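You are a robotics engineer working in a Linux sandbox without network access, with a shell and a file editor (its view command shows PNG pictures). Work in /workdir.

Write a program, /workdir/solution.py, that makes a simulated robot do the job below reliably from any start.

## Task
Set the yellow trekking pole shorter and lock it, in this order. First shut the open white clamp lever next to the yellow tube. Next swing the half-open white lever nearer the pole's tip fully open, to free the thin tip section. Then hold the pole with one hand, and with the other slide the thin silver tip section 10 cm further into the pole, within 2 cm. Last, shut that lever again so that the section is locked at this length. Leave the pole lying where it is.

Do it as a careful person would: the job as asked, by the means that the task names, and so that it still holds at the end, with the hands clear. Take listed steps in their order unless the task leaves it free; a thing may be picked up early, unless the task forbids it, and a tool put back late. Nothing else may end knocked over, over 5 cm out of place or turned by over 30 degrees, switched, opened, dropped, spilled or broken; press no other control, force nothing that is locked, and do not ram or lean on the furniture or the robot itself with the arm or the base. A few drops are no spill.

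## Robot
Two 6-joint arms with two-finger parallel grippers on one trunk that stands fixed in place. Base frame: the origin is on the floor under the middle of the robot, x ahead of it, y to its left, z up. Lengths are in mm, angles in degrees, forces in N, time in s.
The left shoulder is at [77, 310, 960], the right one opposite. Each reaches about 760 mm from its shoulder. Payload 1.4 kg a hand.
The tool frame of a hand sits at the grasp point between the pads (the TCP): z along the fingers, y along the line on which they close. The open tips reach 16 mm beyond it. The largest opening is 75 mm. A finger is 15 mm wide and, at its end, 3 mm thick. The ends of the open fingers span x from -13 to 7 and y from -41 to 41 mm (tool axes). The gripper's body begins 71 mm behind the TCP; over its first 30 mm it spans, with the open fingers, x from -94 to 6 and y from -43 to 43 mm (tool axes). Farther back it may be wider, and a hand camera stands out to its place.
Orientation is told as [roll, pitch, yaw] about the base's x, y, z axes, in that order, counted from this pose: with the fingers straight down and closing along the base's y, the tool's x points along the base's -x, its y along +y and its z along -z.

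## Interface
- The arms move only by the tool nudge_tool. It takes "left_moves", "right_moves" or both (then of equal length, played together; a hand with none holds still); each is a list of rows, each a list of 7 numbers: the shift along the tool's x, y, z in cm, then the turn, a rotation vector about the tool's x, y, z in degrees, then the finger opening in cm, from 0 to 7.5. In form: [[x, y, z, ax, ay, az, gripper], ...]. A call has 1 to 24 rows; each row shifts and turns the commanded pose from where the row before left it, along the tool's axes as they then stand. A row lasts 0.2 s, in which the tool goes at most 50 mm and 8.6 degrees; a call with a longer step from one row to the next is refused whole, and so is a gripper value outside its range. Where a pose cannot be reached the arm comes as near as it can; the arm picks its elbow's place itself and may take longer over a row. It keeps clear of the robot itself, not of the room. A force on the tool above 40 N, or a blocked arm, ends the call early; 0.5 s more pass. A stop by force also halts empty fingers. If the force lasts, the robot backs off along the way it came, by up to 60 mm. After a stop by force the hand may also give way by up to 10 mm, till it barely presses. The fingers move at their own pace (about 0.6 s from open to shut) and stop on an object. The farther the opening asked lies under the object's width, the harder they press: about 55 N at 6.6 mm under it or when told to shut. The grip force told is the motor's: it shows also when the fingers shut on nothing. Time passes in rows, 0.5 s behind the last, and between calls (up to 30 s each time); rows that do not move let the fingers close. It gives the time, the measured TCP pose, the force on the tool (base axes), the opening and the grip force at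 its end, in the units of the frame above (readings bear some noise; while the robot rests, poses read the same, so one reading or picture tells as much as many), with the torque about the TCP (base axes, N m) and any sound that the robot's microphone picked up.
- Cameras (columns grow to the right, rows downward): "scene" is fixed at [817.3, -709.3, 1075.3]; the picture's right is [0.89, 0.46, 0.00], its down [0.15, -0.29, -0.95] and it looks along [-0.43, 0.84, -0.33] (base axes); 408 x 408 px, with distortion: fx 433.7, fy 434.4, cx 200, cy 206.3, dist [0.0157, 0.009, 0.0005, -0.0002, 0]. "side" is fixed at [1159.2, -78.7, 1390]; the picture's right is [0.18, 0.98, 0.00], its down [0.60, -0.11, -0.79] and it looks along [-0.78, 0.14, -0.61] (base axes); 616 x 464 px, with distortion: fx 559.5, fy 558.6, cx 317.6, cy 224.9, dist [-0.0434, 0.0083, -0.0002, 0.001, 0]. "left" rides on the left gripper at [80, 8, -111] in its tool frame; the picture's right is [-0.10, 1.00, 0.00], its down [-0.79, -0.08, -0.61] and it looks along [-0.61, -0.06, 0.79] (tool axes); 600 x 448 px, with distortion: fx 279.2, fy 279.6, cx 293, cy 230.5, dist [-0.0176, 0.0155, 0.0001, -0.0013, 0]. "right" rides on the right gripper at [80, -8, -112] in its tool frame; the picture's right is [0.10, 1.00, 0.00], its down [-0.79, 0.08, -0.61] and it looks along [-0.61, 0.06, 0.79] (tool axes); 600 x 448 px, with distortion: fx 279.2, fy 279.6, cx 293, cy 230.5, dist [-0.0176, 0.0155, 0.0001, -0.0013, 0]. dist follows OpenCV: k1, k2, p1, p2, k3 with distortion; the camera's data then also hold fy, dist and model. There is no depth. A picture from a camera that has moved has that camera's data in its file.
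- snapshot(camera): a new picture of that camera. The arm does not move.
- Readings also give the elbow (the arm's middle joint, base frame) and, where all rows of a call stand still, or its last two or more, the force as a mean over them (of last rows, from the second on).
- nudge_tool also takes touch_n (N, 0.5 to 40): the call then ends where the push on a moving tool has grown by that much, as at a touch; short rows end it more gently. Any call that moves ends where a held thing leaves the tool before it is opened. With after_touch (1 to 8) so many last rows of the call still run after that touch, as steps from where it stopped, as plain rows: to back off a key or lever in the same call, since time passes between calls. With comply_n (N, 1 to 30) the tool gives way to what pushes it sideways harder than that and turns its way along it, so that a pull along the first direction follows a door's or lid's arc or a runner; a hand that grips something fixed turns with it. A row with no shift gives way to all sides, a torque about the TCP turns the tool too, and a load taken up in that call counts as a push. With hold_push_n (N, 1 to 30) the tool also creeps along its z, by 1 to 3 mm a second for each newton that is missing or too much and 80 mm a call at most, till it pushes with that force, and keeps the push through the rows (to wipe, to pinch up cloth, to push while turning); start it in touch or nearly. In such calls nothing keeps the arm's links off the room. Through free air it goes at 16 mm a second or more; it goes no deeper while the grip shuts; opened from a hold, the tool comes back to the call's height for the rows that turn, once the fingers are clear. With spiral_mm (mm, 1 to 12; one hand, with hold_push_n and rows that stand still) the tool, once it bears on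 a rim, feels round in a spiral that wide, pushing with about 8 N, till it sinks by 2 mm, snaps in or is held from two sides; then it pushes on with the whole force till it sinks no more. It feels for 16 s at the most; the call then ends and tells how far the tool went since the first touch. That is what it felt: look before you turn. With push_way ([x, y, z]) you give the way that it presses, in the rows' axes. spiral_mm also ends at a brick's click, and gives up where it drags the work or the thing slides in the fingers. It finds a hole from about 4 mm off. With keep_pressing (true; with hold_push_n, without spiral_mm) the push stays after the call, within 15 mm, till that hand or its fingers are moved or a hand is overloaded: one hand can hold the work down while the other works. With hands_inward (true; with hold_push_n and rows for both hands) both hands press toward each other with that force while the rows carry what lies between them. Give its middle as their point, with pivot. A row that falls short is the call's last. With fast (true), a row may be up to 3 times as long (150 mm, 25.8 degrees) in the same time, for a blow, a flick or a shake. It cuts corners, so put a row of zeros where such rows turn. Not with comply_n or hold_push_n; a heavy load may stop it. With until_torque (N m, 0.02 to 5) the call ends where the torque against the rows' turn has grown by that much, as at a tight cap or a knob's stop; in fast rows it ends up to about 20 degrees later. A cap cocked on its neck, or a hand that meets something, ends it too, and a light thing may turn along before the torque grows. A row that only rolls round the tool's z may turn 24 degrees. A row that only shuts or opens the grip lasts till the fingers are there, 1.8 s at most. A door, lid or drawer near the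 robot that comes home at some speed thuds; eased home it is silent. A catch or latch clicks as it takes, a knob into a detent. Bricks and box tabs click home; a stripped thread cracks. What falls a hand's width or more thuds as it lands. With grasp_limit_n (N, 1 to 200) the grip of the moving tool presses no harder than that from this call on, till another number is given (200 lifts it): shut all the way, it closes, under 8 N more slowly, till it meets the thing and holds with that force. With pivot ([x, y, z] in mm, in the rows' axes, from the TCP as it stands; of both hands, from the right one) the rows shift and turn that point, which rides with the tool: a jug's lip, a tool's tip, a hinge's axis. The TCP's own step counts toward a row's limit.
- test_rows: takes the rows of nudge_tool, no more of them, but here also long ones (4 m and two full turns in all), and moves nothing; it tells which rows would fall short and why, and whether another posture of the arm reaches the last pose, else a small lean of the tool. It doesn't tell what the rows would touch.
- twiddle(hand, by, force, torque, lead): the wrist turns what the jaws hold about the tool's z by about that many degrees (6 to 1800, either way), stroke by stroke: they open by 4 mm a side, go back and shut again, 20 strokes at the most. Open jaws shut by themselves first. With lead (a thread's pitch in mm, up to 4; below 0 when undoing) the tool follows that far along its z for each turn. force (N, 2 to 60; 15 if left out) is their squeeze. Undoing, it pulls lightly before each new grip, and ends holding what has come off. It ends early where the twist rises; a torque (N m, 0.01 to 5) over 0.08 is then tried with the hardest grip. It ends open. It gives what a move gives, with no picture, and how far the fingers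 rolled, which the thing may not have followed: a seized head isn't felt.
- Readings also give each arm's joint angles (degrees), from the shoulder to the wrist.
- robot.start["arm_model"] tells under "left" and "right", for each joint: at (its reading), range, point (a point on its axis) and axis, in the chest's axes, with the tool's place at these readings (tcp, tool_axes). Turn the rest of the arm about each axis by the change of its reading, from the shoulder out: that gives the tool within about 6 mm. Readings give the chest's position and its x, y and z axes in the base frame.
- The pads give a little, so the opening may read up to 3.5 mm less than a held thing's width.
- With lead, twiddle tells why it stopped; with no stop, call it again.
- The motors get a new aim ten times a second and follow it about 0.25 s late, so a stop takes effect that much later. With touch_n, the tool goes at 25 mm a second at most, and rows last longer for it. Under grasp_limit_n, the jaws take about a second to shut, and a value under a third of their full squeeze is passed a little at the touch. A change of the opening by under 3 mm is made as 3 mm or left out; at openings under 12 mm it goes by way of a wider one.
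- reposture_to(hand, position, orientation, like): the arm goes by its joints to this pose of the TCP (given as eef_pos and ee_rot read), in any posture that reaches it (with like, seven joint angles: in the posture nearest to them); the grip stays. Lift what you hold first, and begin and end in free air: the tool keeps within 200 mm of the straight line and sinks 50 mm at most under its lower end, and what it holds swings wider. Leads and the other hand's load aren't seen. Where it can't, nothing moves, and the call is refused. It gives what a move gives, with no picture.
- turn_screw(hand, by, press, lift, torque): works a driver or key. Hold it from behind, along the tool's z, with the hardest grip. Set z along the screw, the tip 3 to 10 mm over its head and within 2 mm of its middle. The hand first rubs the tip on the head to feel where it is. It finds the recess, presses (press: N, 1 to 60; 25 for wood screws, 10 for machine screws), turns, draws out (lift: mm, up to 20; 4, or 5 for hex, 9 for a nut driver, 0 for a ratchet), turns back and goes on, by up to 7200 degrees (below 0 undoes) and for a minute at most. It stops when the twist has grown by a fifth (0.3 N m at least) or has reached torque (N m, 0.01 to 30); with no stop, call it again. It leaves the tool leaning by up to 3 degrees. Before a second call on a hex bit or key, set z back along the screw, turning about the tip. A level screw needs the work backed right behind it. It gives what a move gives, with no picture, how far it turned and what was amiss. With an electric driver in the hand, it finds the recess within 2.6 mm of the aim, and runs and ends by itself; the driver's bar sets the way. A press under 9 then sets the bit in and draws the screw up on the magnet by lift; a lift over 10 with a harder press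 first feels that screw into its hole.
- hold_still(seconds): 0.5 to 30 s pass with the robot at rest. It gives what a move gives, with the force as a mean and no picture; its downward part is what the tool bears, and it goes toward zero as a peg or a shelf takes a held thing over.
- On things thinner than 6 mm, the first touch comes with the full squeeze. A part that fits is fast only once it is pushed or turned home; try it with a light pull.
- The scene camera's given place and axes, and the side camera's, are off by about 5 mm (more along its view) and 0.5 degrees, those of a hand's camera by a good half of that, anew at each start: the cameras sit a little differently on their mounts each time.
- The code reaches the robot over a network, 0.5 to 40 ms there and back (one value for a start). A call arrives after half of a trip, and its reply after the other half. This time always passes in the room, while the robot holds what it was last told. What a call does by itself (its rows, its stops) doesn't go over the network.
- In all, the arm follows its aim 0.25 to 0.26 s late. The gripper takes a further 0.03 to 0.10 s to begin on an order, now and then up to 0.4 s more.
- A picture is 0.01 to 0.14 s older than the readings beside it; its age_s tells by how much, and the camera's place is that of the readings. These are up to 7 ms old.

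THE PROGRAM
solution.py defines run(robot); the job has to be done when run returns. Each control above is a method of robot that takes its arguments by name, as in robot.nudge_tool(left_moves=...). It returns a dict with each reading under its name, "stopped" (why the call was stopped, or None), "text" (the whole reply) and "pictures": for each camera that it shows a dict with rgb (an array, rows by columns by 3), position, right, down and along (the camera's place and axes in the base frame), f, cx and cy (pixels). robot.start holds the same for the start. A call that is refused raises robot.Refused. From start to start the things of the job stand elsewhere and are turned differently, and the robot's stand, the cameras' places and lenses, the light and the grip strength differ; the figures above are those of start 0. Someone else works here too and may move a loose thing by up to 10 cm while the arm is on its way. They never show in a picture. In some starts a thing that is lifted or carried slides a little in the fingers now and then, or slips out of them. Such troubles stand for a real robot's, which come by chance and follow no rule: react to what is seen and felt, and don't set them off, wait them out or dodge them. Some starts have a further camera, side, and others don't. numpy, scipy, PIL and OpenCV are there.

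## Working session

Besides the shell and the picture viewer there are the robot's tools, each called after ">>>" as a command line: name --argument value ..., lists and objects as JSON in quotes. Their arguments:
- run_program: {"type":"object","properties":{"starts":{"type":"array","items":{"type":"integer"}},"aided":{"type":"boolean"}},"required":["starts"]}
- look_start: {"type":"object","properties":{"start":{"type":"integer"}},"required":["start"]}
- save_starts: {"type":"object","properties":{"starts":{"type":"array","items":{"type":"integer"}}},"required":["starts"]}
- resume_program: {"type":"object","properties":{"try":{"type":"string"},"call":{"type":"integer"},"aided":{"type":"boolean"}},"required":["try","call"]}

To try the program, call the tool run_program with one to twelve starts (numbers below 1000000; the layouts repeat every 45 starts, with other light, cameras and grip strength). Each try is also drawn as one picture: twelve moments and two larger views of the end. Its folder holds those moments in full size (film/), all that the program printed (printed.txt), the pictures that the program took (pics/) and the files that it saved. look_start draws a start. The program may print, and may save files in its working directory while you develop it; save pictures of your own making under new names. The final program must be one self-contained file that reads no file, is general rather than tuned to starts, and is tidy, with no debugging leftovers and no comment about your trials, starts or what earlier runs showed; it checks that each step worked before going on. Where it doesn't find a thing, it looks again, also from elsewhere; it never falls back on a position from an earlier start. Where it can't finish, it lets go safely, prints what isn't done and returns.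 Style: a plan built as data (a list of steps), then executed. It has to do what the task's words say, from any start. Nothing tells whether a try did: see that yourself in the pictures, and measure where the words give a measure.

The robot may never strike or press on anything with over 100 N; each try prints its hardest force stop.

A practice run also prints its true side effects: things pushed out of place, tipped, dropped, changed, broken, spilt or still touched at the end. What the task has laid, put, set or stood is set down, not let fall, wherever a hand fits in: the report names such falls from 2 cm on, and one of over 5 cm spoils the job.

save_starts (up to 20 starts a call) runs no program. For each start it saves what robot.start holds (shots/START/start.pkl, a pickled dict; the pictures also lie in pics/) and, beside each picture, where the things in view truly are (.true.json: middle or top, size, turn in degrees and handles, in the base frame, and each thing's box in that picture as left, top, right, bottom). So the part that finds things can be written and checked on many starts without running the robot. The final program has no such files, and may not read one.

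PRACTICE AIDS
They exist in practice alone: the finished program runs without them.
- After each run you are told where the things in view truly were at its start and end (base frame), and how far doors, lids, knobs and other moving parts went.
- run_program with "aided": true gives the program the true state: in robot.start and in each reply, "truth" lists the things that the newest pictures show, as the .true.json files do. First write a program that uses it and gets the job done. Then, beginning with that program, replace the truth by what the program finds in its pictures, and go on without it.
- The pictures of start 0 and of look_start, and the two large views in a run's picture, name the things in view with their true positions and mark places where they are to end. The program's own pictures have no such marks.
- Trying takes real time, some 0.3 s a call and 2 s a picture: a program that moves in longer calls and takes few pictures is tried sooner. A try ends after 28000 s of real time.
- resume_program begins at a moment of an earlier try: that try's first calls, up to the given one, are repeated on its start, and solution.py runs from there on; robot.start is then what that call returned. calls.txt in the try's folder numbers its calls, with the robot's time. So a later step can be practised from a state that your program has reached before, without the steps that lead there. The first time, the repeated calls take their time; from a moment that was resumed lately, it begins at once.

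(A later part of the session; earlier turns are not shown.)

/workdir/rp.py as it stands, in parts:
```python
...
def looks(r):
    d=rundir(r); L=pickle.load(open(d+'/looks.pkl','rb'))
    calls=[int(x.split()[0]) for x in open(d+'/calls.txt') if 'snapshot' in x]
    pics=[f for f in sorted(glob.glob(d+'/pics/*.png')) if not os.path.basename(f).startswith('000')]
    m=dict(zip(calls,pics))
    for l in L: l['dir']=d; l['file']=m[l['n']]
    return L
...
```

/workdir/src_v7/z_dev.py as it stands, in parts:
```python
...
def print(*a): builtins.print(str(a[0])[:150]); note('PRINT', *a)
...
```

```bash
cd /workdir && cmp solution.py final_v7.py && echo same && ls src && wc -l src/*.py solution.py && grep -n "def " solution.py | head -150
```

```text
same
a_base.py
b_pole.py
c_view.py
d_arm.py
e_stance.py
f_hand.py
g_job.py
z_dev.py
    41 src/a_base.py
   145 src/b_pole.py
   318 src/c_view.py
   119 src/d_arm.py
   128 src/e_stance.py
   209 src/f_hand.py
   388 src/g_job.py
    82 src/z_dev.py
  1336 solution.py
  2766 total
24:def unit(v):
29:def turn(rotvec):
34:def rotvec(matrix):
38:def tool_axes(roll_pitch_yaw):
92:    def rings(self):
95:    def where(self, chosen):
99:def blade_points(angle):
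105:def blade_sides(lever, angle):
110:def bent(points, changes, offsets=0.0):
129:    def frame(self):
133:    def world(self, points):
136:    def local(self, points):
139:    def changed(self, change, doubt):
143:    def turn_effect(self, centre):
148:    def loosened(self, centre, degrees, shift, slide=0.0):
153:    def edges(self, eye, spacing):
190:def grain(layers):
199:    def __init__(self, picture):
214:    def project(self, points):
226:    def rays(self, pixels):
231:    def hide(self, points, margin):
237:    def sample(self, channel, pixels):
248:    def contrast(self, pole, edges, changes, depth):
254:    def match(self, pole, edges, changes, width):
260:    def blade_scores(self, pole, changes):
272:    def ring_score(self, pole, rings, base):
283:        def score(changes):
290:    def edge_offsets(self, channel, pixels, ways, reach):
312:def search(scores, mean, doubt, samples, hint):
331:def align_edges(view, pole, edges, change, reaches):
362:def fit_pole(view, pole, samples=1200):
383:def pole_guesses(view, setting, tilt):
408:def find_pole(view, setting, tilt):
415:def lever_scores(view, pole, lever):
423:    def match(angle, roll):
437:def measure_silver(view, pole):
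443:    def mean(channel, steps, offsets):
456:def locate_pole(views, setting):
478:    def __init__(self, pole):
483:    def pose(self, place, axes, point):
487:    def loosen(self, centre, degrees, shift, skew, slide=0.0):
491:    def expected(self, tcp):
498:    def update(self, tcp, fit):
528:def angle_about(axis, start, end):
537:    def __init__(self, model, chest, chest_axes):
546:    def forward(self, joints):
560:    def inverse(self, tcp, axes, least_bend=0.0):
587:    def room(self, joints):
591:    def rows_between(self, start, end, pace):
598:    def deflection(self, joints, force):
603:    def balls(self, joints):
613:    def trunk_gap(self, balls):
620:def gap_between(balls, others):
641:def shortfall(value, wanted, scale):
645:def grip_cost(axes):
650:def poke_cost(axes, way, overhang):
668:def grip_action(places, runs, keep_off):
673:def poke_action(lever, stops, way, overhang):
686:def rate_stances(arm, bearing, action):
712:def best_beside(stances, other_arm, like=None, unlike=()):
724:def choose_hold(holder, worker, bearing):
732:def viewpoints(arm, bearing, axes, other_arm, sights, aslant):
759:def camera_offset(view, tcp, axes, gap):
784:def play(robot, hands, paths):
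808:    def __init__(self, robot, side, hands):
818:    def read(self, reply):
823:    def forget_command(self):
826:    def learn_lead(self):
831:    def pole(self):
835:    def stance_axes(self):
838:    def place(self, point):
842:    def joints_for(self, place, axes, point):
845:    def trunk_gap(self, place, axes, point):
848:    def rows_along(self, path):
854:    def path_through(self, aims, pace):
869:    def drive(self, aims, pace):
872:    def move(self, place, axes, point, pace=GENTLE):
876:    def go(self, place, axes, point, pace=GENTLE, within=6.0):
890:    def trace(self, places, axes, point):
898:    def feel(self, place, axes, point, distance):
913:    def press(self, place, axes, point, forces):
918:    def give(self):
922:    def set_fingers(self, opening):
927:    def view(self):
938:    def look(self, shift):
971:def depth(z):
976:def lowest_tip(axes):
983:def pressed_spot(height):
991:    def __init__(self, robot):
1000:    def believe(self, **setting):
1003:    def believe_silver(self, length, doubt):
1007:    def travel(self, aims):
1012:    def stand_back(self):
1019:    def survey(self):
1028:    def look(self, hand, shift):
1035:    def feel_down(self, hand, place, axes, opening, touching, reach):
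1051:    def grip(self, hand, place, axes, height, width):
1058:    def release(self, hand):
1070:    def hold_pole(self):
1087:    def choose(self, action):
1092:    def views_of(self, sights, aslant, shift):
1103:    def believe_lever(self, lever, angle):
1106:    def see_lever(self, lever, shift):
1121:    def stand_over(self, lever, action):
1131:    def poise(self, place, tip):
1141:    def sweep_over(self, lever):
1152:    def on_blade(self, lever, tip, farthest):
1156:    def bear_on_blade(self, lever, tip, most):
1172:    def press_down(self, lever, force):
1189:    def lay_over(self, lever):
1196:    def shut_lever(self, lever):
1209:    def swing_open(self, lever):
1220:    def open_lever(self, lever):
1228:    def gauge(self):
1243:    def push_tip(self, distance):
1270:    def slide_in(self, distance):
1282:    def let_go(self):
1287:    def recover(self):
1297:    def carry_out(self, step):
1330:def run(robot):
```

```bash
cd /workdir && sed -n 1,120p solution.py && sed -n 405,475p solution.py
```

```text
"""Shorten the yellow trekking pole by 10 cm and lock it again.

One hand holds the pole down by its yellow tube while the other works the levers and the
tip section. Lengths are in mm, angles in degrees and forces in N.
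"""
import itertools
from copy import copy
from dataclasses import dataclass, replace
from functools import cached_property, partial

import cv2
import numpy as np
from scipy.linalg import block_diag
from scipy.ndimage import maximum_filter1d
from scipy.spatial.transform import Rotation

UP = np.array([0.0, 0.0, 1.0])


class Failure(Exception):
    """A step could not be done."""


def unit(v):
    v = np.asarray(v, float)
    return v / np.linalg.norm(v, axis=-1, keepdims=True)


def turn(rotvec):
    """Rotation matrix (or matrices) of a rotation vector in degrees."""
    return Rotation.from_rotvec(np.array(rotvec, float), degrees=True).as_matrix()


def rotvec(matrix):
    return Rotation.from_matrix(matrix).as_rotvec(degrees=True)


def tool_axes(roll_pitch_yaw):
    """The tool's axes, as columns, from an orientation as the robot tells it."""
    return Rotation.from_euler("xyz", roll_pitch_yaw, degrees=True).as_matrix() @ np.diag([-1.0, 1.0, -1.0])


# ---------------------------------------------------------------- the pole
# Pole coordinates: t runs along the axis from the upper lever towards the tip, s sideways
# (the way the levers shut) and h upwards.

YELLOW, GREY, BLACK, DARK, *GRAIN = range(7)            # the channels of View.features
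YELLOW_TUBE = (-278.0, -71.0)
YELLOW_WIDTH, TIP_WIDTH = 18.0, 14.0
UPPER, LOWER = 0, 1
LEVER_PLACES = (0.0, 147.0)
LEVER_OPEN = 110.0
LEVER_ANGLES = np.arange(0.0, LEVER_OPEN + 1, 5)
PIVOT = np.array([-17.3, 12.0])
BLADE = np.array([                          # s and h from the pivot when shut, half thickness, half width
    [0, 0, 4.3, 10.5], [6, 2.6, 2.2, 9.3], [12, 4.0, 1.8, 8.4], [18, 4.2, 1.7, 8.6], [24, 2.6, 1.6, 8.8], [31, -1.6, 1.4, 8.0]])
MOUTH = 160.0                               # where the tip section leaves the lower clamp
PARTS = [                                   # look, from t, to t, radius there and there, how sharp the outline is
    (BLACK, -465, -315, 15.0, 14.0, 0),
    (BLACK, -315, -278, 12.0, 11.5, 1),
    (YELLOW, -278, -88, 9.0, 9.0, 1),
    (BLACK, -58, -26, 9.0, 9.0, 1),
    (BLACK, -26, -9, 10.5, 13.2, 1),
    (BLACK, -9, 12, 13.2, 13.2, 1),
    (GREY, 13, 120.5, 8.0, 8.0, 1),
    (BLACK, 120.5, 138, 9.5, 12.2, 1),
    (BLACK, 138, 159, 12.2, 12.2, 1),
]
FERRULE = [(0, 14, 8.0, 8.0), (14, 70, 6.5, 4.0)]
RINGS = [                                   # channel, t, its side, radius before and after, clear run, sharpness
    (YELLOW, -278.0, 1, 11.5, 9.0, 30, 2.0),
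    (YELLOW, YELLOW_TUBE[1], -1, 9.0, 9.0, 30, 0.5),
    (DARK, 13.0, -1, 12.5, 8.0, 20, 2.0),
    (DARK, 120.5, 1, 8.0, 9.5, 14, 3.0),
    (DARK, MOUTH, -1, 11.5, 7.0, 20, 2.0),
]
MIDDLE_MARKS = (18.5, 43.5, 68.5)           # the lines of the scale on the middle section
LAST_MARK, MARK_SPACING = 48.0, 25.0        # those on the tip section, counted from its ferrule
ZIGZAG = ((-75, 105), (-13, 13))            # the yellow ends in a slant: angle from the top, and shift along t


@dataclass
class Edges:
    """Points on outlines and colour borders, in pole coordinates."""
    points: np.ndarray
    inward: np.ndarray                      # towards the side where the channel is high
    channel: np.ndarray
    depth: np.ndarray                       # how far both sides keep their look
    sharpness: np.ndarray                   # how exactly the place is known

    @property
    def rings(self):
        return self.inward[:, 0] != 0

    def where(self, chosen):
        return Edges(*(values[chosen] for values in vars(self).values()))


def blade_points(angle):
    """The lever's middle line (s, h) at this angle."""
    c, s = np.cos(np.radians(angle)), np.sin(np.radians(angle))
    return PIVOT + BLADE[:, :2] @ np.array([[c, s], [-s, c]])


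def blade_sides(lever, angle):
    """The two long edges (t, s, h) of a lever's blade at this angle."""
    return np.array([np.column_stack([LEVER_PLACES[lever] + side * BLADE[:, 3], blade_points(angle)]) for side in (-1, 1)])


def bent(points, changes, offsets=0.0):
    """Points, with offsets, after changes (dt, ds, dh, yaw, pitch, slide of the tip) of the pole, in its old coordinates."""
    spin = turn(np.stack([0 * changes[..., 3], -changes[..., 4], changes[..., 3]], -1))
    slid = points + offsets + (points[:, :1] > MOUTH) * changes[..., None, 5:] * (1, 0, 0)
    return slid @ np.swapaxes(spin, -1, -2) + changes[..., None, :3]


@dataclass(frozen=True)
class Pole:
    """Where the pole is believed to lie and how it is set."""
    origin: np.ndarray
    return sorted(guesses, key=lambda pole: -view.match(pole, pole.edges(view.eye, 12.0), np.zeros(6), 0.9))


def find_pole(view, setting, tilt):
    """Fits of the likeliest guesses that point each way."""
    guesses = pole_guesses(view, setting, tilt)
    ways = ([pole for pole in guesses if sign * pole.axis @ guesses[0].axis > 0][:2] for sign in (1, -1))
    return [fit_pole(view, pole, 600) for poles in ways for pole in poles]


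def lever_scores(view, pole, lever):
    """For each of LEVER_ANGLES: how well the blade's outline lies on edges of the picture, with none inside it."""
    middle = pole.world([LEVER_PLACES[lever], -8, 20])
    scale = view.focal[0] / ((middle - view.eye) @ view.axes[2]) / 2
    corner = view.project(middle) - 84 * scale
    seen = np.nan_to_num(np.dstack([view.sample(channel, corner + scale * np.indices((168, 168)).T) for channel in GRAIN]))
    skin = BLADE[:, None, 2:3] * np.array([[0, np.cos(k), np.sin(k)] for k in np.arange(8) * np.pi / 4])

    def match(angle, roll):
        sections = np.concatenate(blade_sides(lever, angle)[:, :, None] + skin, 1)
        pixels = (view.project(replace(pole, roll=pole.roll + roll).world(sections)) - corner) / scale
        mask = np.zeros(seen.shape[:2], np.uint8)
        for pair in zip(pixels, pixels[1:]):
            cv2.fillConvexPoly(mask, cv2.convexHull(np.round(16 * np.vstack(pair)).astype(np.int32)), 1, shift=4)
        mask = mask[2:-2, 2:-2].astype(np.float32)
        rim, inner = grain([cv2.GaussianBlur(mask, (0, 0), 1.4)]), cv2.erode(mask, np.ones((9, 9)))
        template = np.dstack([*(rim[:2] / (rim[2].sum() + 1e-6)), -0.5 * inner / (inner.sum() + 50)])
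        return cv2.matchTemplate(seen.astype(np.float32), template, cv2.TM_CCORR).max() - (roll / 28) ** 2

    return np.array([max(match(angle, roll) for roll in range(-6, 7, 2)) for angle in LEVER_ANGLES])


def measure_silver(view, pole):
    """The length of the bare tip tube, by where the darker ferrule and its point best fit, and how clearly they do."""
    lengths = np.arange(20.0, 340.0)
    front = unit(pole.local(view.eye) * (0, 1, 1))
    across = np.cross(np.eye(3)[0], front)

    def mean(channel, steps, offsets):
        points = (MOUTH + lengths[:, None, None, None] + np.array(steps)[:, None, None]) * np.eye(3)[0] + np.array(offsets)
        return view.sample(channel, view.project(pole.world(points))).mean((1, 2))

    face, middle = [u * across + 6.5 * front for u in (-3, -1.5, 0, 1.5, 3)], [0 * across]
    ring = sum(np.tanh(2 * (mean(DARK, steps, face) - mean(DARK, -steps, face)))
               for steps in (np.arange(1, 4), np.arange(2, 12), np.arange(4, 30)))
    point = np.tanh(mean(GREY, range(55, 68), middle) - mean(GREY, range(84, 97), middle))
    score = np.nan_to_num(ring) / 3 + np.nan_to_num(point)
    best = np.argmax(score)
    return lengths[best], score[best] - score[np.abs(lengths - lengths[best]) > 15].max()


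def locate_pole(views, setting):
    """The pole that best explains the pictures together, or None. Each comes with its camera's error in degrees and mm."""
    found = [(fit, view) for view, degrees, _ in views for fit in find_pole(view, setting, 0.2 + degrees) if fit.yellow > 20]
    best, best_match = None, 50.0
    for fit, source in sorted(found, key=lambda pair: -pair[0].match)[:3]:
        degrees, shift = next(error for view, *error in views if view is source)
        pole, match = fit.pole.loosened(source.eye, degrees, shift), fit.match
        for view, degrees, shift in views:
            if view is not source:
                other = fit_pole(view, pole.loosened(view.eye, degrees, shift), 600)
                match += max(other.match, 0)
                if other.match > 40:
                    gain = pole.doubt @ np.linalg.inv(pole.loosened(view.eye, degrees, shift).doubt + other.pole.doubt)
                    pole = pole.changed(gain @ other.change, pole.doubt - gain @ pole.doubt)
        if match > best_match:
            best, best_match = pole, match
    return best


class Bearing:
```

```bash
cd /workdir && cat src/g_job.py && cat rp.py && cat build.sh
```

```text
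# ---------------------------------------------------------------- the job

ATTEMPTS = 5
HOLD_DOWN = 18.0                            # N with which the pole is held on the table
LONGEST_GIVE = 85.0                         # an arm that rests farther than this from its command counts as blocked
SHUTTING_FORCES = (22.0, 19.0)              # N on the upper and the lower lever
LAID_OVER = 50.0                            # from this angle down a lever can be pressed from above
LOOKOUTS = [(250, 240, 1020), (370, 330, 1010), (300, 150, 990), (240, 420, 980)]      # the left hand's; the right mirrors it


def depth(z):
    """The point of the tool that lies this far beyond the TCP."""
    return np.array([0.0, 0.0, z])


def lowest_tip(axes):
    """The point of the nearly shut fingertips that touches a level surface."""
    corners = np.array(list(itertools.product((-2, 6), (-POKING / 2 - 2, POKING / 2 + 2), [TIP])))
    weights = np.exp(-(corners - FINGERTIP) @ axes[2] / 2)
    return weights @ corners / weights.sum()


def pressed_spot(height):
    """Where across the pole a lever's blade is level and far from its pivot, while it stands that high."""
    return np.interp(height, (18, 26, 33), (2.0, 0.0, 2.0))


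class Job:
    """The steps of the job. Each checks its own result and raises Failure if it is wrong."""

    def __init__(self, robot):
        self.robot = robot
        self.hands = []
        self.hands += [Hand(robot, side, self.hands) for side in ("left", "right")]
        self.holder = self.worker = self.stance = self.wanted_silver = None
        self.holding = False
        self.failed_stances = []
        self.lookouts = itertools.cycle(LOOKOUTS)

    def believe(self, **setting):
        self.worker.bearing.pole = replace(self.worker.pole, **setting)

    def believe_silver(self, length, doubt):
        self.believe(silver=length)
        self.worker.bearing.loosen(self.worker.tcp, 0.0, 0.0, 0.0, doubt)

    def travel(self, aims):
        play(self.robot, self.hands, {hand: hand.path_through([aim], BRISK) for hand, aim in aims.items()})
        for hand in aims:
            hand.learn_lead()

    def stand_back(self):
        """Take both hands up to new places from which to look."""
        lookout, down = np.array(next(self.lookouts), float), tool_axes((0, 0, 0))
        self.travel({hand: hand.arm.inverse(lookout * (1, side, 1), down) for hand, side in zip(self.hands, (1, -1))})
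        for hand in self.hands:
            hand.forget_command()

    def survey(self):
        cameras = [name for name in ("scene", "side") if name in self.robot.start["pictures"]]
        views = [(View(self.robot.snapshot(camera=name)["pictures"][name]), 0.5, 6.0) for name in cameras]
        setting = dict(silver=self.worker.pole.silver, levers=self.worker.pole.levers) if self.worker else {}
        pole = locate_pole(views + [(hand.view(), 3.0, 13.0) for hand in self.hands], setting)
        if pole is None:
            raise Failure("no camera shows the yellow pole")
        return pole

    def look(self, hand, shift):
        """A look with a hand's camera. A held pole stays put, so then a poor picture is merely passed over."""
        seen = hand.look(shift)
        if seen is None and not self.holding:
            raise Failure(f"the {hand.side} camera does not show the pole where it should be")
        return seen

    def feel_down(self, hand, place, axes, opening, touching, reach):
        """Come down over the place, looking on the way, until the fingers, opened for touching, rest on something.

        That should be when the TCP is the reach away from the place. Gives how much sooner it was.
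        """
        self.look(hand, 4)
        hand.go(place, axes, depth(60))
        self.look(hand, 4)
        hand.set_fingers(opening)
        hand.go(place, axes, depth(reach + 24), within=3)
        self.look(hand, 2)
        hand.set_fingers(touching)
        hand.go(place, axes, depth(reach + 20), within=2.5)
        travelled = hand.feel(place, axes, depth(reach + 20), 52.0)
        note("   TOUCH", r1(20 - travelled), r1(axes[:, 2]), r1(axes[:, 0]))
        return 20 - travelled

    def grip(self, hand, place, axes, height, width):
        hand.go(place, axes, depth(height + 13), within=3)
        hand.trace(place - np.outer(height + np.array([13, 6, 0]), axes[:, 2]), axes, TCP)
        note("   GRIP", r1(hand.place(depth(height)) - place), r1(axes[:, 2]))
        hand.set_fingers(0)
        note("   GRIPPED", r1(hand.place(depth(height)) - place), hand.gap)
        if not width - 3.5 < hand.gap < width + 2.5:
            raise Failure(f"the {hand.side} hand did not get hold of the tube")

    def release(self, hand):
        """Stop pushing, let go of any tube and rise clear."""
        if hand.place(TCP)[2] > HOVER:
            return
        place, axes = hand.place(TCP), hand.stance_axes
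        hand.move(place, axes, TCP, GENTLE)
        if hand.opening == 0:
            hand.set_fingers(hand.gap + 24)
            hand.move(place, axes, depth(30))
        hand.go(hand.place(TCP) * (1, 1, 0) + (HOVER + 15) * UP, axes, TCP, within=12)
        hand.set_fingers(WIDE)

    def hold_pole(self):
        pole = self.survey()
        self.worker, self.holder = worker, holder = self.hands if pole.axis[1] > 0 else self.hands[::-1]
        for hand in self.hands:
            hand.bearing, hand.last_look, hand.opening = Bearing(pole), None, WIDE
        hold, first = choose_hold(holder.arm, worker.arm, holder.bearing)
        place, opening = np.array([hold.t, 0, 0]), YELLOW_WIDTH + 24
        self.travel({holder: holder.joints_for(place + (GRIP_HEIGHT + HOVER) * UP, hold.axes, TCP),
                     worker: worker.joints_for((first.t, -10, 45 + HOVER), first.axes, FINGERTIP)})
        low_finger = opening / 2 * abs(hold.axes[2, 1])
        table = low_finger + self.feel_down(holder, place, hold.axes, opening, opening, low_finger)
        self.grip(holder, place, hold.axes, table + max(2.0, GRIP_HEIGHT - low_finger), YELLOW_WIDTH)
        force = min(HOLD_DOWN, LONGEST_GIVE / holder.give())
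        holder.press(holder.place(TCP), holder.stance_axes, TCP, np.linspace(0, -force * UP, 12))
        worker.bearing.pole = replace(worker.pole, bare_from=hold.t + 60)
        self.holding = True

    def choose(self, action):
        worker = self.worker
        stances = rate_stances(worker.arm, worker.bearing, action)
        self.stance = best_beside(stances, self.holder.arm.balls(self.holder.joints), worker.stance_axes, self.failed_stances)[0]

    def views_of(self, sights, aslant, shift):
        """Yields a few pictures of the sights, each from another place, and the pole in them."""
        worker, axes = self.worker, self.stance.axes
        places = viewpoints(worker.arm, worker.bearing, axes, self.holder.arm.balls(self.holder.joints), sights, aslant)
        for place in itertools.islice(places, 5):
            worker.go(place, axes, FINGERTIP, BRISK, 10)
            worker.set_fingers(WIDE)
            seen = self.look(worker, shift)
            if seen is not None:
                yield seen

    def believe_lever(self, lever, angle):
        self.believe(levers=tuple(angle if k == lever else other for k, other in enumerate(self.worker.pole.levers)))

    def see_lever(self, lever, shift):
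        """The angle of a lever, from the first picture that shows it clearly; the hand then knows where it is, too."""
        t = LEVER_PLACES[lever]
        sights = [(t + dt, s, h, 1.0) for dt in (-10, 10) for s, h in ((-30, 42), (-20, 12), (0, 30), (16, 10))]
        sights += [(t + dt, 0, 0, 0.25) for dt in range(-90, 91, 15)]
        for tries, (view, pole) in enumerate(self.views_of(sights, 2.0, shift)):
            scores = lever_scores(view, pole, lever)
            angle = LEVER_ANGLES[np.argmax(scores)]
            as_expected = abs(angle - pole.levers[lever]) <= 5
            if scores.max() > (0.25 if as_expected else 0.32) - 0.02 * tries:
                self.believe_lever(lever, angle)
                return angle
            self.worker.bearing.loosen(self.worker.tcp, 2.0, 8.0, 0.5)
        raise Failure("the lever is not seen where it should be")

    def stand_over(self, lever, action):
        """Take up a stance over a lever, choose it anew after a look from there, and give the lever's angle."""
        self.release(self.worker)
        self.choose(action)
        self.worker.opening = WIDE
        self.worker.go((self.stance.t, -10, 25 + HOVER), self.stance.axes, FINGERTIP, BRISK, 12)
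        self.look(self.worker, 1)
        self.choose(action)
        return self.see_lever(lever, 1)

    def poise(self, place, tip):
        """Bring the nearly shut fingertips down to a place close by a lever, and set them right by a look from there."""
        worker, axes = self.worker, self.stance.axes
        worker.set_fingers(POKING)
        worker.go((*place[:2], 58), axes, tip)
        worker.go(place, axes, tip, within=4)
        self.look(worker, 3)
        if np.linalg.norm(worker.place(tip) - place) > 2.5:
            worker.go(place, axes, tip, within=2.5)

    def sweep_over(self, lever):
        """Draw the fingertips across an open lever, which lays it over until it begins to clamp."""
        worker, t = self.worker, LEVER_PLACES[lever]
        axes, tip = self.stance.axes, lowest_tip(self.stance.axes)
        start = next((s for s in (-52, -47) if worker.trunk_gap((t, s, 30), axes, tip) > 28), -42)
        stroke = np.linspace((t, start, 30), (t, 3, 29), 6)
        self.poise(stroke[0], tip)
        worker.trace(stroke, axes, tip)
        note("   SWEPT", r1(worker.place(tip) - (t, 0, 0)), peek())
        worker.move(worker.place(tip) * (1, 1, 0) + (0, -3, 52), axes, tip)
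        self.believe_lever(lever, 40.0)

    def on_blade(self, lever, tip, farthest):
        dt, s, h = self.worker.place(tip) - (LEVER_PLACES[lever], 0, 0)
        note("   PRESS", r1([dt, s, h]), peek())
        return abs(dt) < 8 and -8 < s < farthest and h > 7

    def bear_on_blade(self, lever, tip, most):
        """Follow a lever down with light forces, square to its blade, and press it home unless the tip is then too near its end.

        Gives whether the blade bore the whole force.
        """
        worker, axes = self.worker, self.stance.axes
        home = np.array([0.25 * axes[0, 2], 0.25 * min(axes[1, 2], 0) - 0.1, -1])
        for forces, farthest in (([1, 2], 8), ([3, 4], 8), ([5, 6], 8), ([*np.linspace(8, most, 6), most, 14, 8, 4, 3, 3], 4.5)):
            if not self.on_blade(lever, tip, farthest):
                return False
            _, s, h = worker.place(tip)
            square = np.array([home[0], np.interp(h, (22, 30), (home[1], 0.3)), -1])
            worker.press((LEVER_PLACES[lever], np.clip(pressed_spot(h), s - 3, s + 3), h), axes, tip,
                         np.c_[forces] * (square + (home - square) * (np.c_[np.maximum.accumulate(forces)] / most) ** 2))
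        return self.on_blade(lever, tip, 13)

    def press_down(self, lever, force):
        """Come down on a lever that is laid over or shut, press it home and rise. Gives whether it bore the whole force."""
        worker, t, angle = self.worker, LEVER_PLACES[lever], self.worker.pole.levers[lever]
        axes, tip = self.stance.axes, lowest_tip(self.stance.axes)
        height = np.interp(0, *blade_points(angle).T) + BLADE[-2, 2]
        stroke = (t, pressed_spot(height), height) + np.outer((14, 9, 4, -1), turn((angle / 2, 0, 0)) @ UP)
        self.poise(stroke[0], tip)
        worker.trace(stroke, axes, tip)
        self.look(worker, 2)
        pressed = self.bear_on_blade(lever, tip, force)
        place = worker.place(tip)
        note("   PRESSED", r1(place - (t, 0, 0)), pressed, peek())
        worker.move(place + 3 * UP, axes, tip, CAREFUL)
        worker.move(place * (1, 1, 0) + 54 * UP, axes, tip)
        if pressed:
            self.believe_lever(lever, 0.0)
        return pressed

    def lay_over(self, lever):
        angle = self.stand_over(lever, SWEEPING[lever])
        for _ in range(3):
            if angle > LAID_OVER:
                self.sweep_over(lever)
                angle = self.see_lever(lever, 3)

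    def shut_lever(self, lever):
        """Lay the lever over and press it, a little harder each time, until it has borne the whole force and is seen shut."""
        self.lay_over(lever)
        angle, presses = self.stand_over(lever, PRESSING[lever]), 0
        for _ in range(7):
            if angle > LAID_OVER + 5:
                raise Failure("the lever does not swing over")
            presses += self.press_down(lever, SHUTTING_FORCES[lever] + min(presses, 3) * 1.5)
            angle = self.see_lever(lever, 3)
            if presses and angle <= 5 * (presses // 2):
                return
        raise Failure("the lever does not shut")

    def swing_open(self, lever):
        """Reach under the end of a half-open lever and push it back lightly against its stop."""
        worker, t, axes = self.worker, LEVER_PLACES[lever], self.stance.axes
        stroke = [(t, s, h) for s, h in ((26, 26), (15, 25), (4, 25), (-10, 30), (-22, 31))]
        self.poise(stroke[0], FINGERTIP)
        worker.trace(stroke, axes, FINGERTIP)
        note("   OPEN", r1(worker.place(FINGERTIP) - (t, 0, 0)), r1(axes[:, 0]), peek())
        worker.press((t, worker.place(FINGERTIP)[1], 30), axes, FINGERTIP, np.outer([1, 2, 3, 4, 5, 5], (0, -1, 0.1)))
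        note("   OPEN", r1(worker.place(FINGERTIP) - (t, 0, 0)), peek())
        worker.move((t, -4, 36), axes, FINGERTIP)
        worker.move((t, 0, 60), axes, FINGERTIP)
        self.believe_lever(lever, LEVER_OPEN)

    def open_lever(self, lever):
        self.stand_over(lever, OPENING)
        for leeway in (5, 10, 15):
            self.swing_open(lever)
            if self.see_lever(lever, 3) >= LEVER_OPEN - leeway:
                return
        raise Failure("the lever does not open fully")

    def gauge(self):
        """The length of the bare tip tube: as seen once if that is what was expected, else as seen twice."""
        expected = [self.worker.pole.silver]
        end = MOUTH + expected[0]
        sights = [(t, 0, 0, 1.0) for t in (115, 130, 145, 160, 175, end - 25, end - 10, end, end + 10, end + 25)]
        for view, pole in self.views_of(sights + [(end + t, 0, 0, 0.4) for t in (60, 80, 95)], 0.0, 4):
            silver, margin = measure_silver(view, pole)
            note("   SILVER", silver, r1(10 * margin), tr())
            if margin > 0.25:
                agreeing = [length for length in expected if abs(length - silver) < 9]
                if agreeing:
                    self.believe_silver(np.mean([silver, agreeing[-1]]), 3.0)
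                    return self.worker.pole.silver
                expected.append(silver)
        raise Failure("the length of the tip section cannot be seen")

    def push_tip(self, distance):
        """Grip the tip section and slide it in by the distance, or until it meets resistance."""
        worker, holder, axes, silver = self.worker, self.holder, self.stance.axes, self.worker.pole.silver
        place = np.array([min(self.stance.t + distance, MOUTH + silver - 20), 0, 0])
        opening = TIP_WIDTH + 24
        worker.go(place + (GRIP_HEIGHT + HOVER) * UP, axes, TCP, BRISK)
        sooner = self.feel_down(worker, place, axes, opening, POKING, TIP + 6)
        if sooner < -12:
            raise Failure("the fingers did not meet the tip section")
        place -= sooner * axes[:, 2]
        worker.go(place, axes, depth(TIP + 18), within=6)
        worker.set_fingers(opening)
        self.grip(worker, place, axes, 8.5 + 4 * abs(axes[2, 1]), TIP_WIDTH)
        aim, done = worker.place(TCP), [0.0, 0.0]
        start, held = aim[0], holder.place(TCP)[0]
        for _ in range(16):
            step = np.clip(distance - done[-1], -15, 15)
            aim[0] -= step
            worker.move(aim, axes, TCP, 1.6 * CAREFUL)
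            dragged = held - holder.place(TCP)[0]
            done.append(start - worker.place(TCP)[0] - dragged)
            self.believe_silver(silver - done[-1], 2.5)
            stalled = abs(done[-3]) > 8 and abs(done[-1] - done[-3]) < 0.5 * abs(step)
            if abs(distance - done[-1]) < 4 or stalled or abs(dragged) > 14 or abs(aim[0] - worker.place(TCP)[0]) > 60:
                break
        note("   SLID", r1(done[-3:]), "drag", r1(dragged), peek())
        self.release(worker)

    def slide_in(self, distance):
        self.choose(SLIDING)
        silver = self.gauge()
        if self.wanted_silver is None:
            self.wanted_silver = silver - distance
        for _ in range(3):
            if abs(silver - self.wanted_silver) > 9:
                self.push_tip(silver - self.wanted_silver)
                silver = self.gauge()
        if abs(silver - self.wanted_silver) > 15:
            raise Failure(f"the tip section is {silver - self.wanted_silver:.0f} mm from its place")

    def let_go(self):
        self.holding = False
        for hand in filter(None, (self.worker, self.holder)):
            self.release(hand)

    def recover(self):
        """Let go and stand back, so that the next attempt begins afresh and in another stance."""
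        if self.stance is not None:
            self.failed_stances.append(self.stance.axes)
        for action in (self.let_go, self.let_go, self.stand_back):
            try:
                action()
            except (Failure, self.robot.Refused) as trouble:
                print(f"Trouble in withdrawing: {trouble}")

    def carry_out(self, step):
        """Try the step until it works. Gives whether it did."""
        self.stance, self.failed_stances = None, []
        for _ in range(ATTEMPTS):
            try:
                if step.needs_hold and not self.holding:
                    self.hold_pole()
                step.action(self, *step.arguments)
                return True
            except (Failure, self.robot.Refused) as trouble:
                print(f"Could not {step.name}: {trouble}")
                self.recover()
        return False


@dataclass
class Step:
    name: str
    action: object
    arguments: tuple = ()
    needs_hold: bool = True


PLAN = [
    Step("take hold of the pole", Job.hold_pole, needs_hold=False),
    Step("shut the upper lever", Job.shut_lever, (UPPER,)),
    Step("open the lower lever", Job.open_lever, (LOWER,)),
    Step("slide the tip section in", Job.slide_in, (SLIDE,)),
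    Step("shut the lower lever", Job.shut_lever, (LOWER,)),
    Step("let go of the pole", Job.let_go, needs_hold=False),
]


def run(robot):
    job = Job(robot)
    for done, step in enumerate(PLAN):
        if not job.carry_out(step):
            print("Not done: " + "; ".join(step.name for step in PLAN[done:]))
            return
    print("The pole is set shorter and locked.")
import sys,time,warnings
from dv import *
for f in ('a_base','b_pole','c_view','d_arm'): exec(open(f'/workdir/src/{f}.py').read())
FIELDS=set(Pole.__dataclass_fields__)
def mkpole(d):
    p=Pole(**{k:v for k,v in d.items() if k in FIELDS})
    return p if len(p.doubt)==6 else replace(p,doubt=block_diag(p.doubt,3.0**2))
def rundir(r): return f'/workdir/runs/{r}' if not os.path.isdir(r) else r
def looks(r):
    d=rundir(r); L=pickle.load(open(d+'/looks.pkl','rb'))
    calls=[int(x.split()[0]) for x in open(d+'/calls.txt') if 'snapshot' in x]
    pics=[f for f in sorted(glob.glob(d+'/pics/*.png')) if not os.path.basename(f).startswith('000')]
    m=dict(zip(calls,pics))
    for l in L: l['dir']=d; l['file']=m[l['n']]
    return L
def load(l):
    c=loadpic(l['file']); v=View(c); v.eye=v.eye+l['axes']@l.get('offset',np.zeros(3))
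    for body in [(FINGER + (0, l['gap'] / 2, 0)) * (1, side, 1) for side in (-1, 1)] + [PALM]: v.hide(l['tcp'] + body @ l['axes'].T, 4)
    return c,v
def draw(c,v,p,sc=2,mask=True):
    im=cv2.resize(c['rgb'][:,:,::-1],None,fx=sc,fy=sc,interpolation=cv2.INTER_CUBIC)
    if mask: cv2.drawContours(im,[(k*sc).astype(np.int32) for k in cv2.findContours(1-v.clear,cv2.RETR_LIST,cv2.CHAIN_APPROX_SIMPLE)[0]],-1,(255,0,0),1)
    e=p.edges(v.eye,5.0)
    for q in v.project(p.world(e.points)): cv2.circle(im,tuple(np.round(q*sc+(sc-1)/2).astype(int)),1,(0,0,255),-1)
    for t,a in zip(LEVER_PLACES,p.levers):
        for side in (-1,1):
            q=v.project(p.world(np.column_stack([t+side*BLADE[:,3],blade_points(a)])))
            cv2.polylines(im,[np.round(q*sc+(sc-1)/2).astype(np.int32)],False,(0,200,0),1)
    return im
def label(im,t): cv2.putText(im,t,(5,18),0,0.6,(0,255,0),2); return im
if __name__=='__main__':
    ims=[]
    for a in sys.argv[1:]:
        r,ns=a.split(':')
        for l in looks(r):
            if str(l['n']) in ns.split(','):
                c,v=load(l); ims.append(label(draw(c,v,mkpole(l['fit']),1.5)[:510,100:800].copy(),f"{r} {l['n']}"))
    cv2.imwrite('/workdir/v/m1.png',mont(ims,min(3,len(ims))))
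#!/bin/bash
cd /workdir
if [ "$1" != final ]; then cat src/[a-g]_*.py src/z_dev.py > solution.py; else cat src/[a-g]_*.py | grep -vE '^\s*note\(' > solution.py; fi
python -c "import ast;ast.parse(open('solution.py').read())"
```

```bash
cd /workdir && export OMP_NUM_THREADS=1 && grep -n -E "SILVER|SLID|Could" runs/033_start193/printed.txt; grep -c . runs/033_start193/calls.txt; python - <<'E'
from rp import *
L=looks('033_start193')
print([(l['n'],l.get('side'),round(l['fit']['silver'])) for l in L])
print(L[0].keys())
E
cat src/z_dev.py; ls *.py
```

```text
1:Could not slide the tip section in: the left hand did not get hold of the tube
280
[(7, 'right', 203), (9, 'right', 203), (12, 'right', 203), (27, 'left', 203), (29, 'left', 204), (33, 'left', 204), (42, 'left', 204), (46, 'left', 205), (48, 'left', 204), (52, 'left', 204), (56, 'left', 204), (64, 'left', 204), (68, 'left', 204), (72, 'left', 204), (81, 'left', 204), (83, 'left', 204), (85, 'left', 203), (89, 'left', 203), (99, 'left', 203), (102, 'left', 204), (104, 'left', 203), (106, 'left', 203), (111, 'left', 203), (140, 'left', 105), (142, 'left', 105), (144, 'left', 105), (146, 'left', 183), (148, 'left', 183), (151, 'left', 183), (189, 'right', 183), (191, 'right', 183), (194, 'right', 183), (210, 'left', 183), (212, 'left', 183), (215, 'left', 105), (217, 'left', 104), (221, 'left', 103), (233, 'left', 103), (237, 'left', 104), (239, 'left', 103), (243, 'left', 104), (248, 'left', 104), (256, 'left', 104), (260, 'left', 104), (264, 'left', 104), (273, 'left', 104)]
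dict_keys(['n', 'side', 'tcp', 'axes', 'gap', 'offset', 'prior', 'fit', 'truth', 'step', 'ok', 'dir', 'file'])


# ---- development logging
import pickle, sys, traceback, time, builtins
LOG = []; LINES = []; TRUTH = {}; LAST = {}
def note(*a): LINES.append(' '.join(str(x) for x in a))
def print(*a): builtins.print(str(a[0])[:150]); note('PRINT', *a)
class Spy:
    def __init__(s, r): s.r = r; s.start = r.start; s.Refused = r.Refused; s.n = 0; s.last = r.start; s.see(r.start); LAST['spy'] = s
    def see(s, rep):
        for t in rep.get('truth') or []:
            for k in ['upper lever', 'lower lever', 'lower section', 'middle section']:
                if k in t['name'] and 'eight' in t['name']: TRUTH[k] = t
    def __getattr__(s, name):
        def call(**kw):
            rep = getattr(s.r, name)(**kw); s.n += 1; s.see(rep)
            if 'left_eef_pos' in rep: s.last = rep
            if rep['stopped'] or 'reach' in rep['text']: note('  !!', s.n, rep['text'][:420].replace('\n', ' '))
            for w in ('click', 'thud', 'sound', 'crack'):
                if w in rep['text']: note('  SOUND', s.n, rep['text'][max(0, rep['text'].index(w) - 30):][:80].replace('\n', ' ')); break
            return rep
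        return call
def tr(): return '[' + ' '.join(f"{TRUTH[k]['now']:.0f}" for k in ['upper lever', 'lower lever', 'lower section', 'middle section'] if k in TRUTH) + ']'
PEEK = False
def peek():
    if not PEEK or not TRUTH: return ''
    LAST['spy'].snapshot(camera='scene'); return tr()
def r1(x): return ' '.join(f'{v:.1f}' for v in np.ravel(x))
_move, _look, _fit, _meas, _fing, _sil = Hand.move, Hand.look, fit_pole, lever_scores, Hand.set_fingers, measure_silver
def move(s, place, axes, point, pace=GENTLE):
    _move(s, place, axes, point, pace)
    other = [h for h in s.hands if h is not s][0]
    note(f'  {s.robot.n} {s.side[0]} to', r1(place), '| at', r1(s.place(point)), '| F', r1(np.array(s.robot.last[s.side + '_force']) @ s.pole.frame), '| o', r1(other.place(TCP) if other.bearing else 0), '| dq', r1(s.command - s.joints))
def fing(s, o):
    n = s.robot.n; _fing(s, o)
    if s.robot.n > n: note(f'  {s.robot.n} {s.side[0]} fingers {o:.0f} ->', s.gap)
def fit_pole(view, pole, samples=1200):
    f = _fit(view, pole, samples); LAST['fits'] = LAST.get('fits', [])[-1:] + [(f, pole)]; return f
def look(s, *a, **k):
    r = None
    try:
        was = s.place(FINGERTIP); r = _look(s, *a, **k); return r
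    finally:
        loose = r is not None and LAST['fits'][1][0].pole is r[1]; f, prior = LAST['fits'][int(loose)]
        LOG.append(dict(n=s.robot.n, side=s.side, tcp=s.tcp, axes=s.axes, gap=s.gap, offset=s.camera_offset, prior=vars(prior).copy(), fit=vars(f.pole).copy(), truth=dict(TRUTH), step=LAST.get('step'), ok=r is not None))
        note(f'{s.robot.n} {s.side[0]} LOOK{"-c" if s.gap < 12 else ""} m={f.match:.0f} sh={f.share:.2f} jump', r1(s.place(FINGERTIP) - was), 'sd', r1(np.sqrt(np.diag(prior.doubt))[:3]), 'skew', r1(s.bearing.skew @ s.pole.frame), tr(), 'FAIL' if r is None else 'LOOSE' if loose else '')
def lever_scores(view, pole, lever):
    r = _meas(view, pole, lever); LOG[-1]['lever'] = lever; note('   LEVER', lever, LEVER_ANGLES[np.argmax(r)], f'{r.max():.2f}', tr(), 'view', r1(unit(pole.local(view.eye) - (LEVER_PLACES[lever], 0, 20)))); return r
def measure_silver(view, pole):
    LOG[-1]['silver'] = True; return _sil(view, pole)
Hand.move, Hand.look, Hand.set_fingers = move, look, fing
LEADS = []; _drive, _learn = Hand.path_through, Hand.learn_lead
def pt(s, aims, pace):
    before = dict(side=s.side, n=s.robot.n, joints=s.joints, command=s.command, lead=s.lead, heading=s.heading, aims=aims, pace=pace)
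    r = _drive(s, aims, pace); LEADS.append(dict(before, path=r, heading2=s.heading, lead2=s.lead)); return r
def ll(s):
    [l for l in LEADS if l['side'] == s.side][-1].update(free=True, after=s.joints); _learn(s)
Hand.path_through, Hand.learn_lead = pt, ll
_choose = Job.choose
def choose(job, action):
    _choose(job, action); note('   STANCE', job.stance.t, 'c', r1(job.stance.cost), 'x', r1(job.stance.axes[:, 0]), 'z', r1(job.stance.axes[:, 2]))
Job.choose = choose
def _wrap(name, fn):
    def g(job, *a):
        LAST['step'] = name; note('==', name, job.robot.n); return fn(job, *a)
    return g
PLAN = [replace(p, action=_wrap(p.name, p.action)) for p in PLAN]
_run = run
NOSIDE = False; FAULTS = []
_survey = Job.survey
def survey(job):
    p = _survey(job)
    if not FAULTS: return p
    f = FAULTS.pop(0); note('FAULT', f)
    if f is None: raise Failure('injected')
    return replace(p, origin=p.world([f[0], f[1], 0]))
Job.survey = survey
def run(robot):
    if NOSIDE: robot.start['pictures'].pop('side', None)
    try: _run(Spy(robot))
    except Exception: note(traceback.format_exc()); builtins.print(traceback.format_exc()[-160:])
    open('log.txt', 'w').write('\n'.join(LINES)); pickle.dump(LOG, open('looks.pkl', 'wb')); pickle.dump(LEADS, open('leads.pkl', 'wb'))
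dv.py
e1.py
e2.py
e3.py
e4.py
e5.py
e6.py
final_v7.py
kin.py
lib0.py
mm.py
mont.py
rp.py
sol_dev_keep.py
solution.py
summ.py
t1.py
t10.py
t11.py
t12.py
t13.py
t14.py
t15.py
t16.py
t17.py
t18.py
t19.py
t2.py
t20.py
t21.py
t22.py
t23.py
t24.py
t25.py
t26.py
t27.py
t28.py
t29.py
t3.py
t30.py
t31.py
t32.py
t33.py
t34.py
t35.py
t36.py
t4.py
t5.py
t6.py
t7.py
t8.py
t9.py
```

```bash
cd /workdir && export OMP_NUM_THREADS=1 && python rp.py 033_start193:140,142,144,210,212,215 && grep -n -E "SILVER|SLID|Could" runs/033_start193/log.txt; grep -l "silver" t*.py
```

```text
123:   SILVER 204.0 4.6 [-0 110 200 100]
159:   SLID 75.7 90.5 99.5 drag 0.0 
167:   SILVER 106.0 2.0 [-0 110 100 100]
170:   SILVER 179.0 2.8 [-0 110 100 100]
173:   SILVER 179.0 3.5 [-0 110 100 100]
204:PRINT Could not slide the tip section in: the left hand did not get hold of the tube
241:   SILVER 108.0 6.8 [-0 110 100 100]
244:   SILVER 109.0 6.5 [-0 110 100 100]
t15.py
t16.py
t17.py
t18.py
t20.py
t3.py
```

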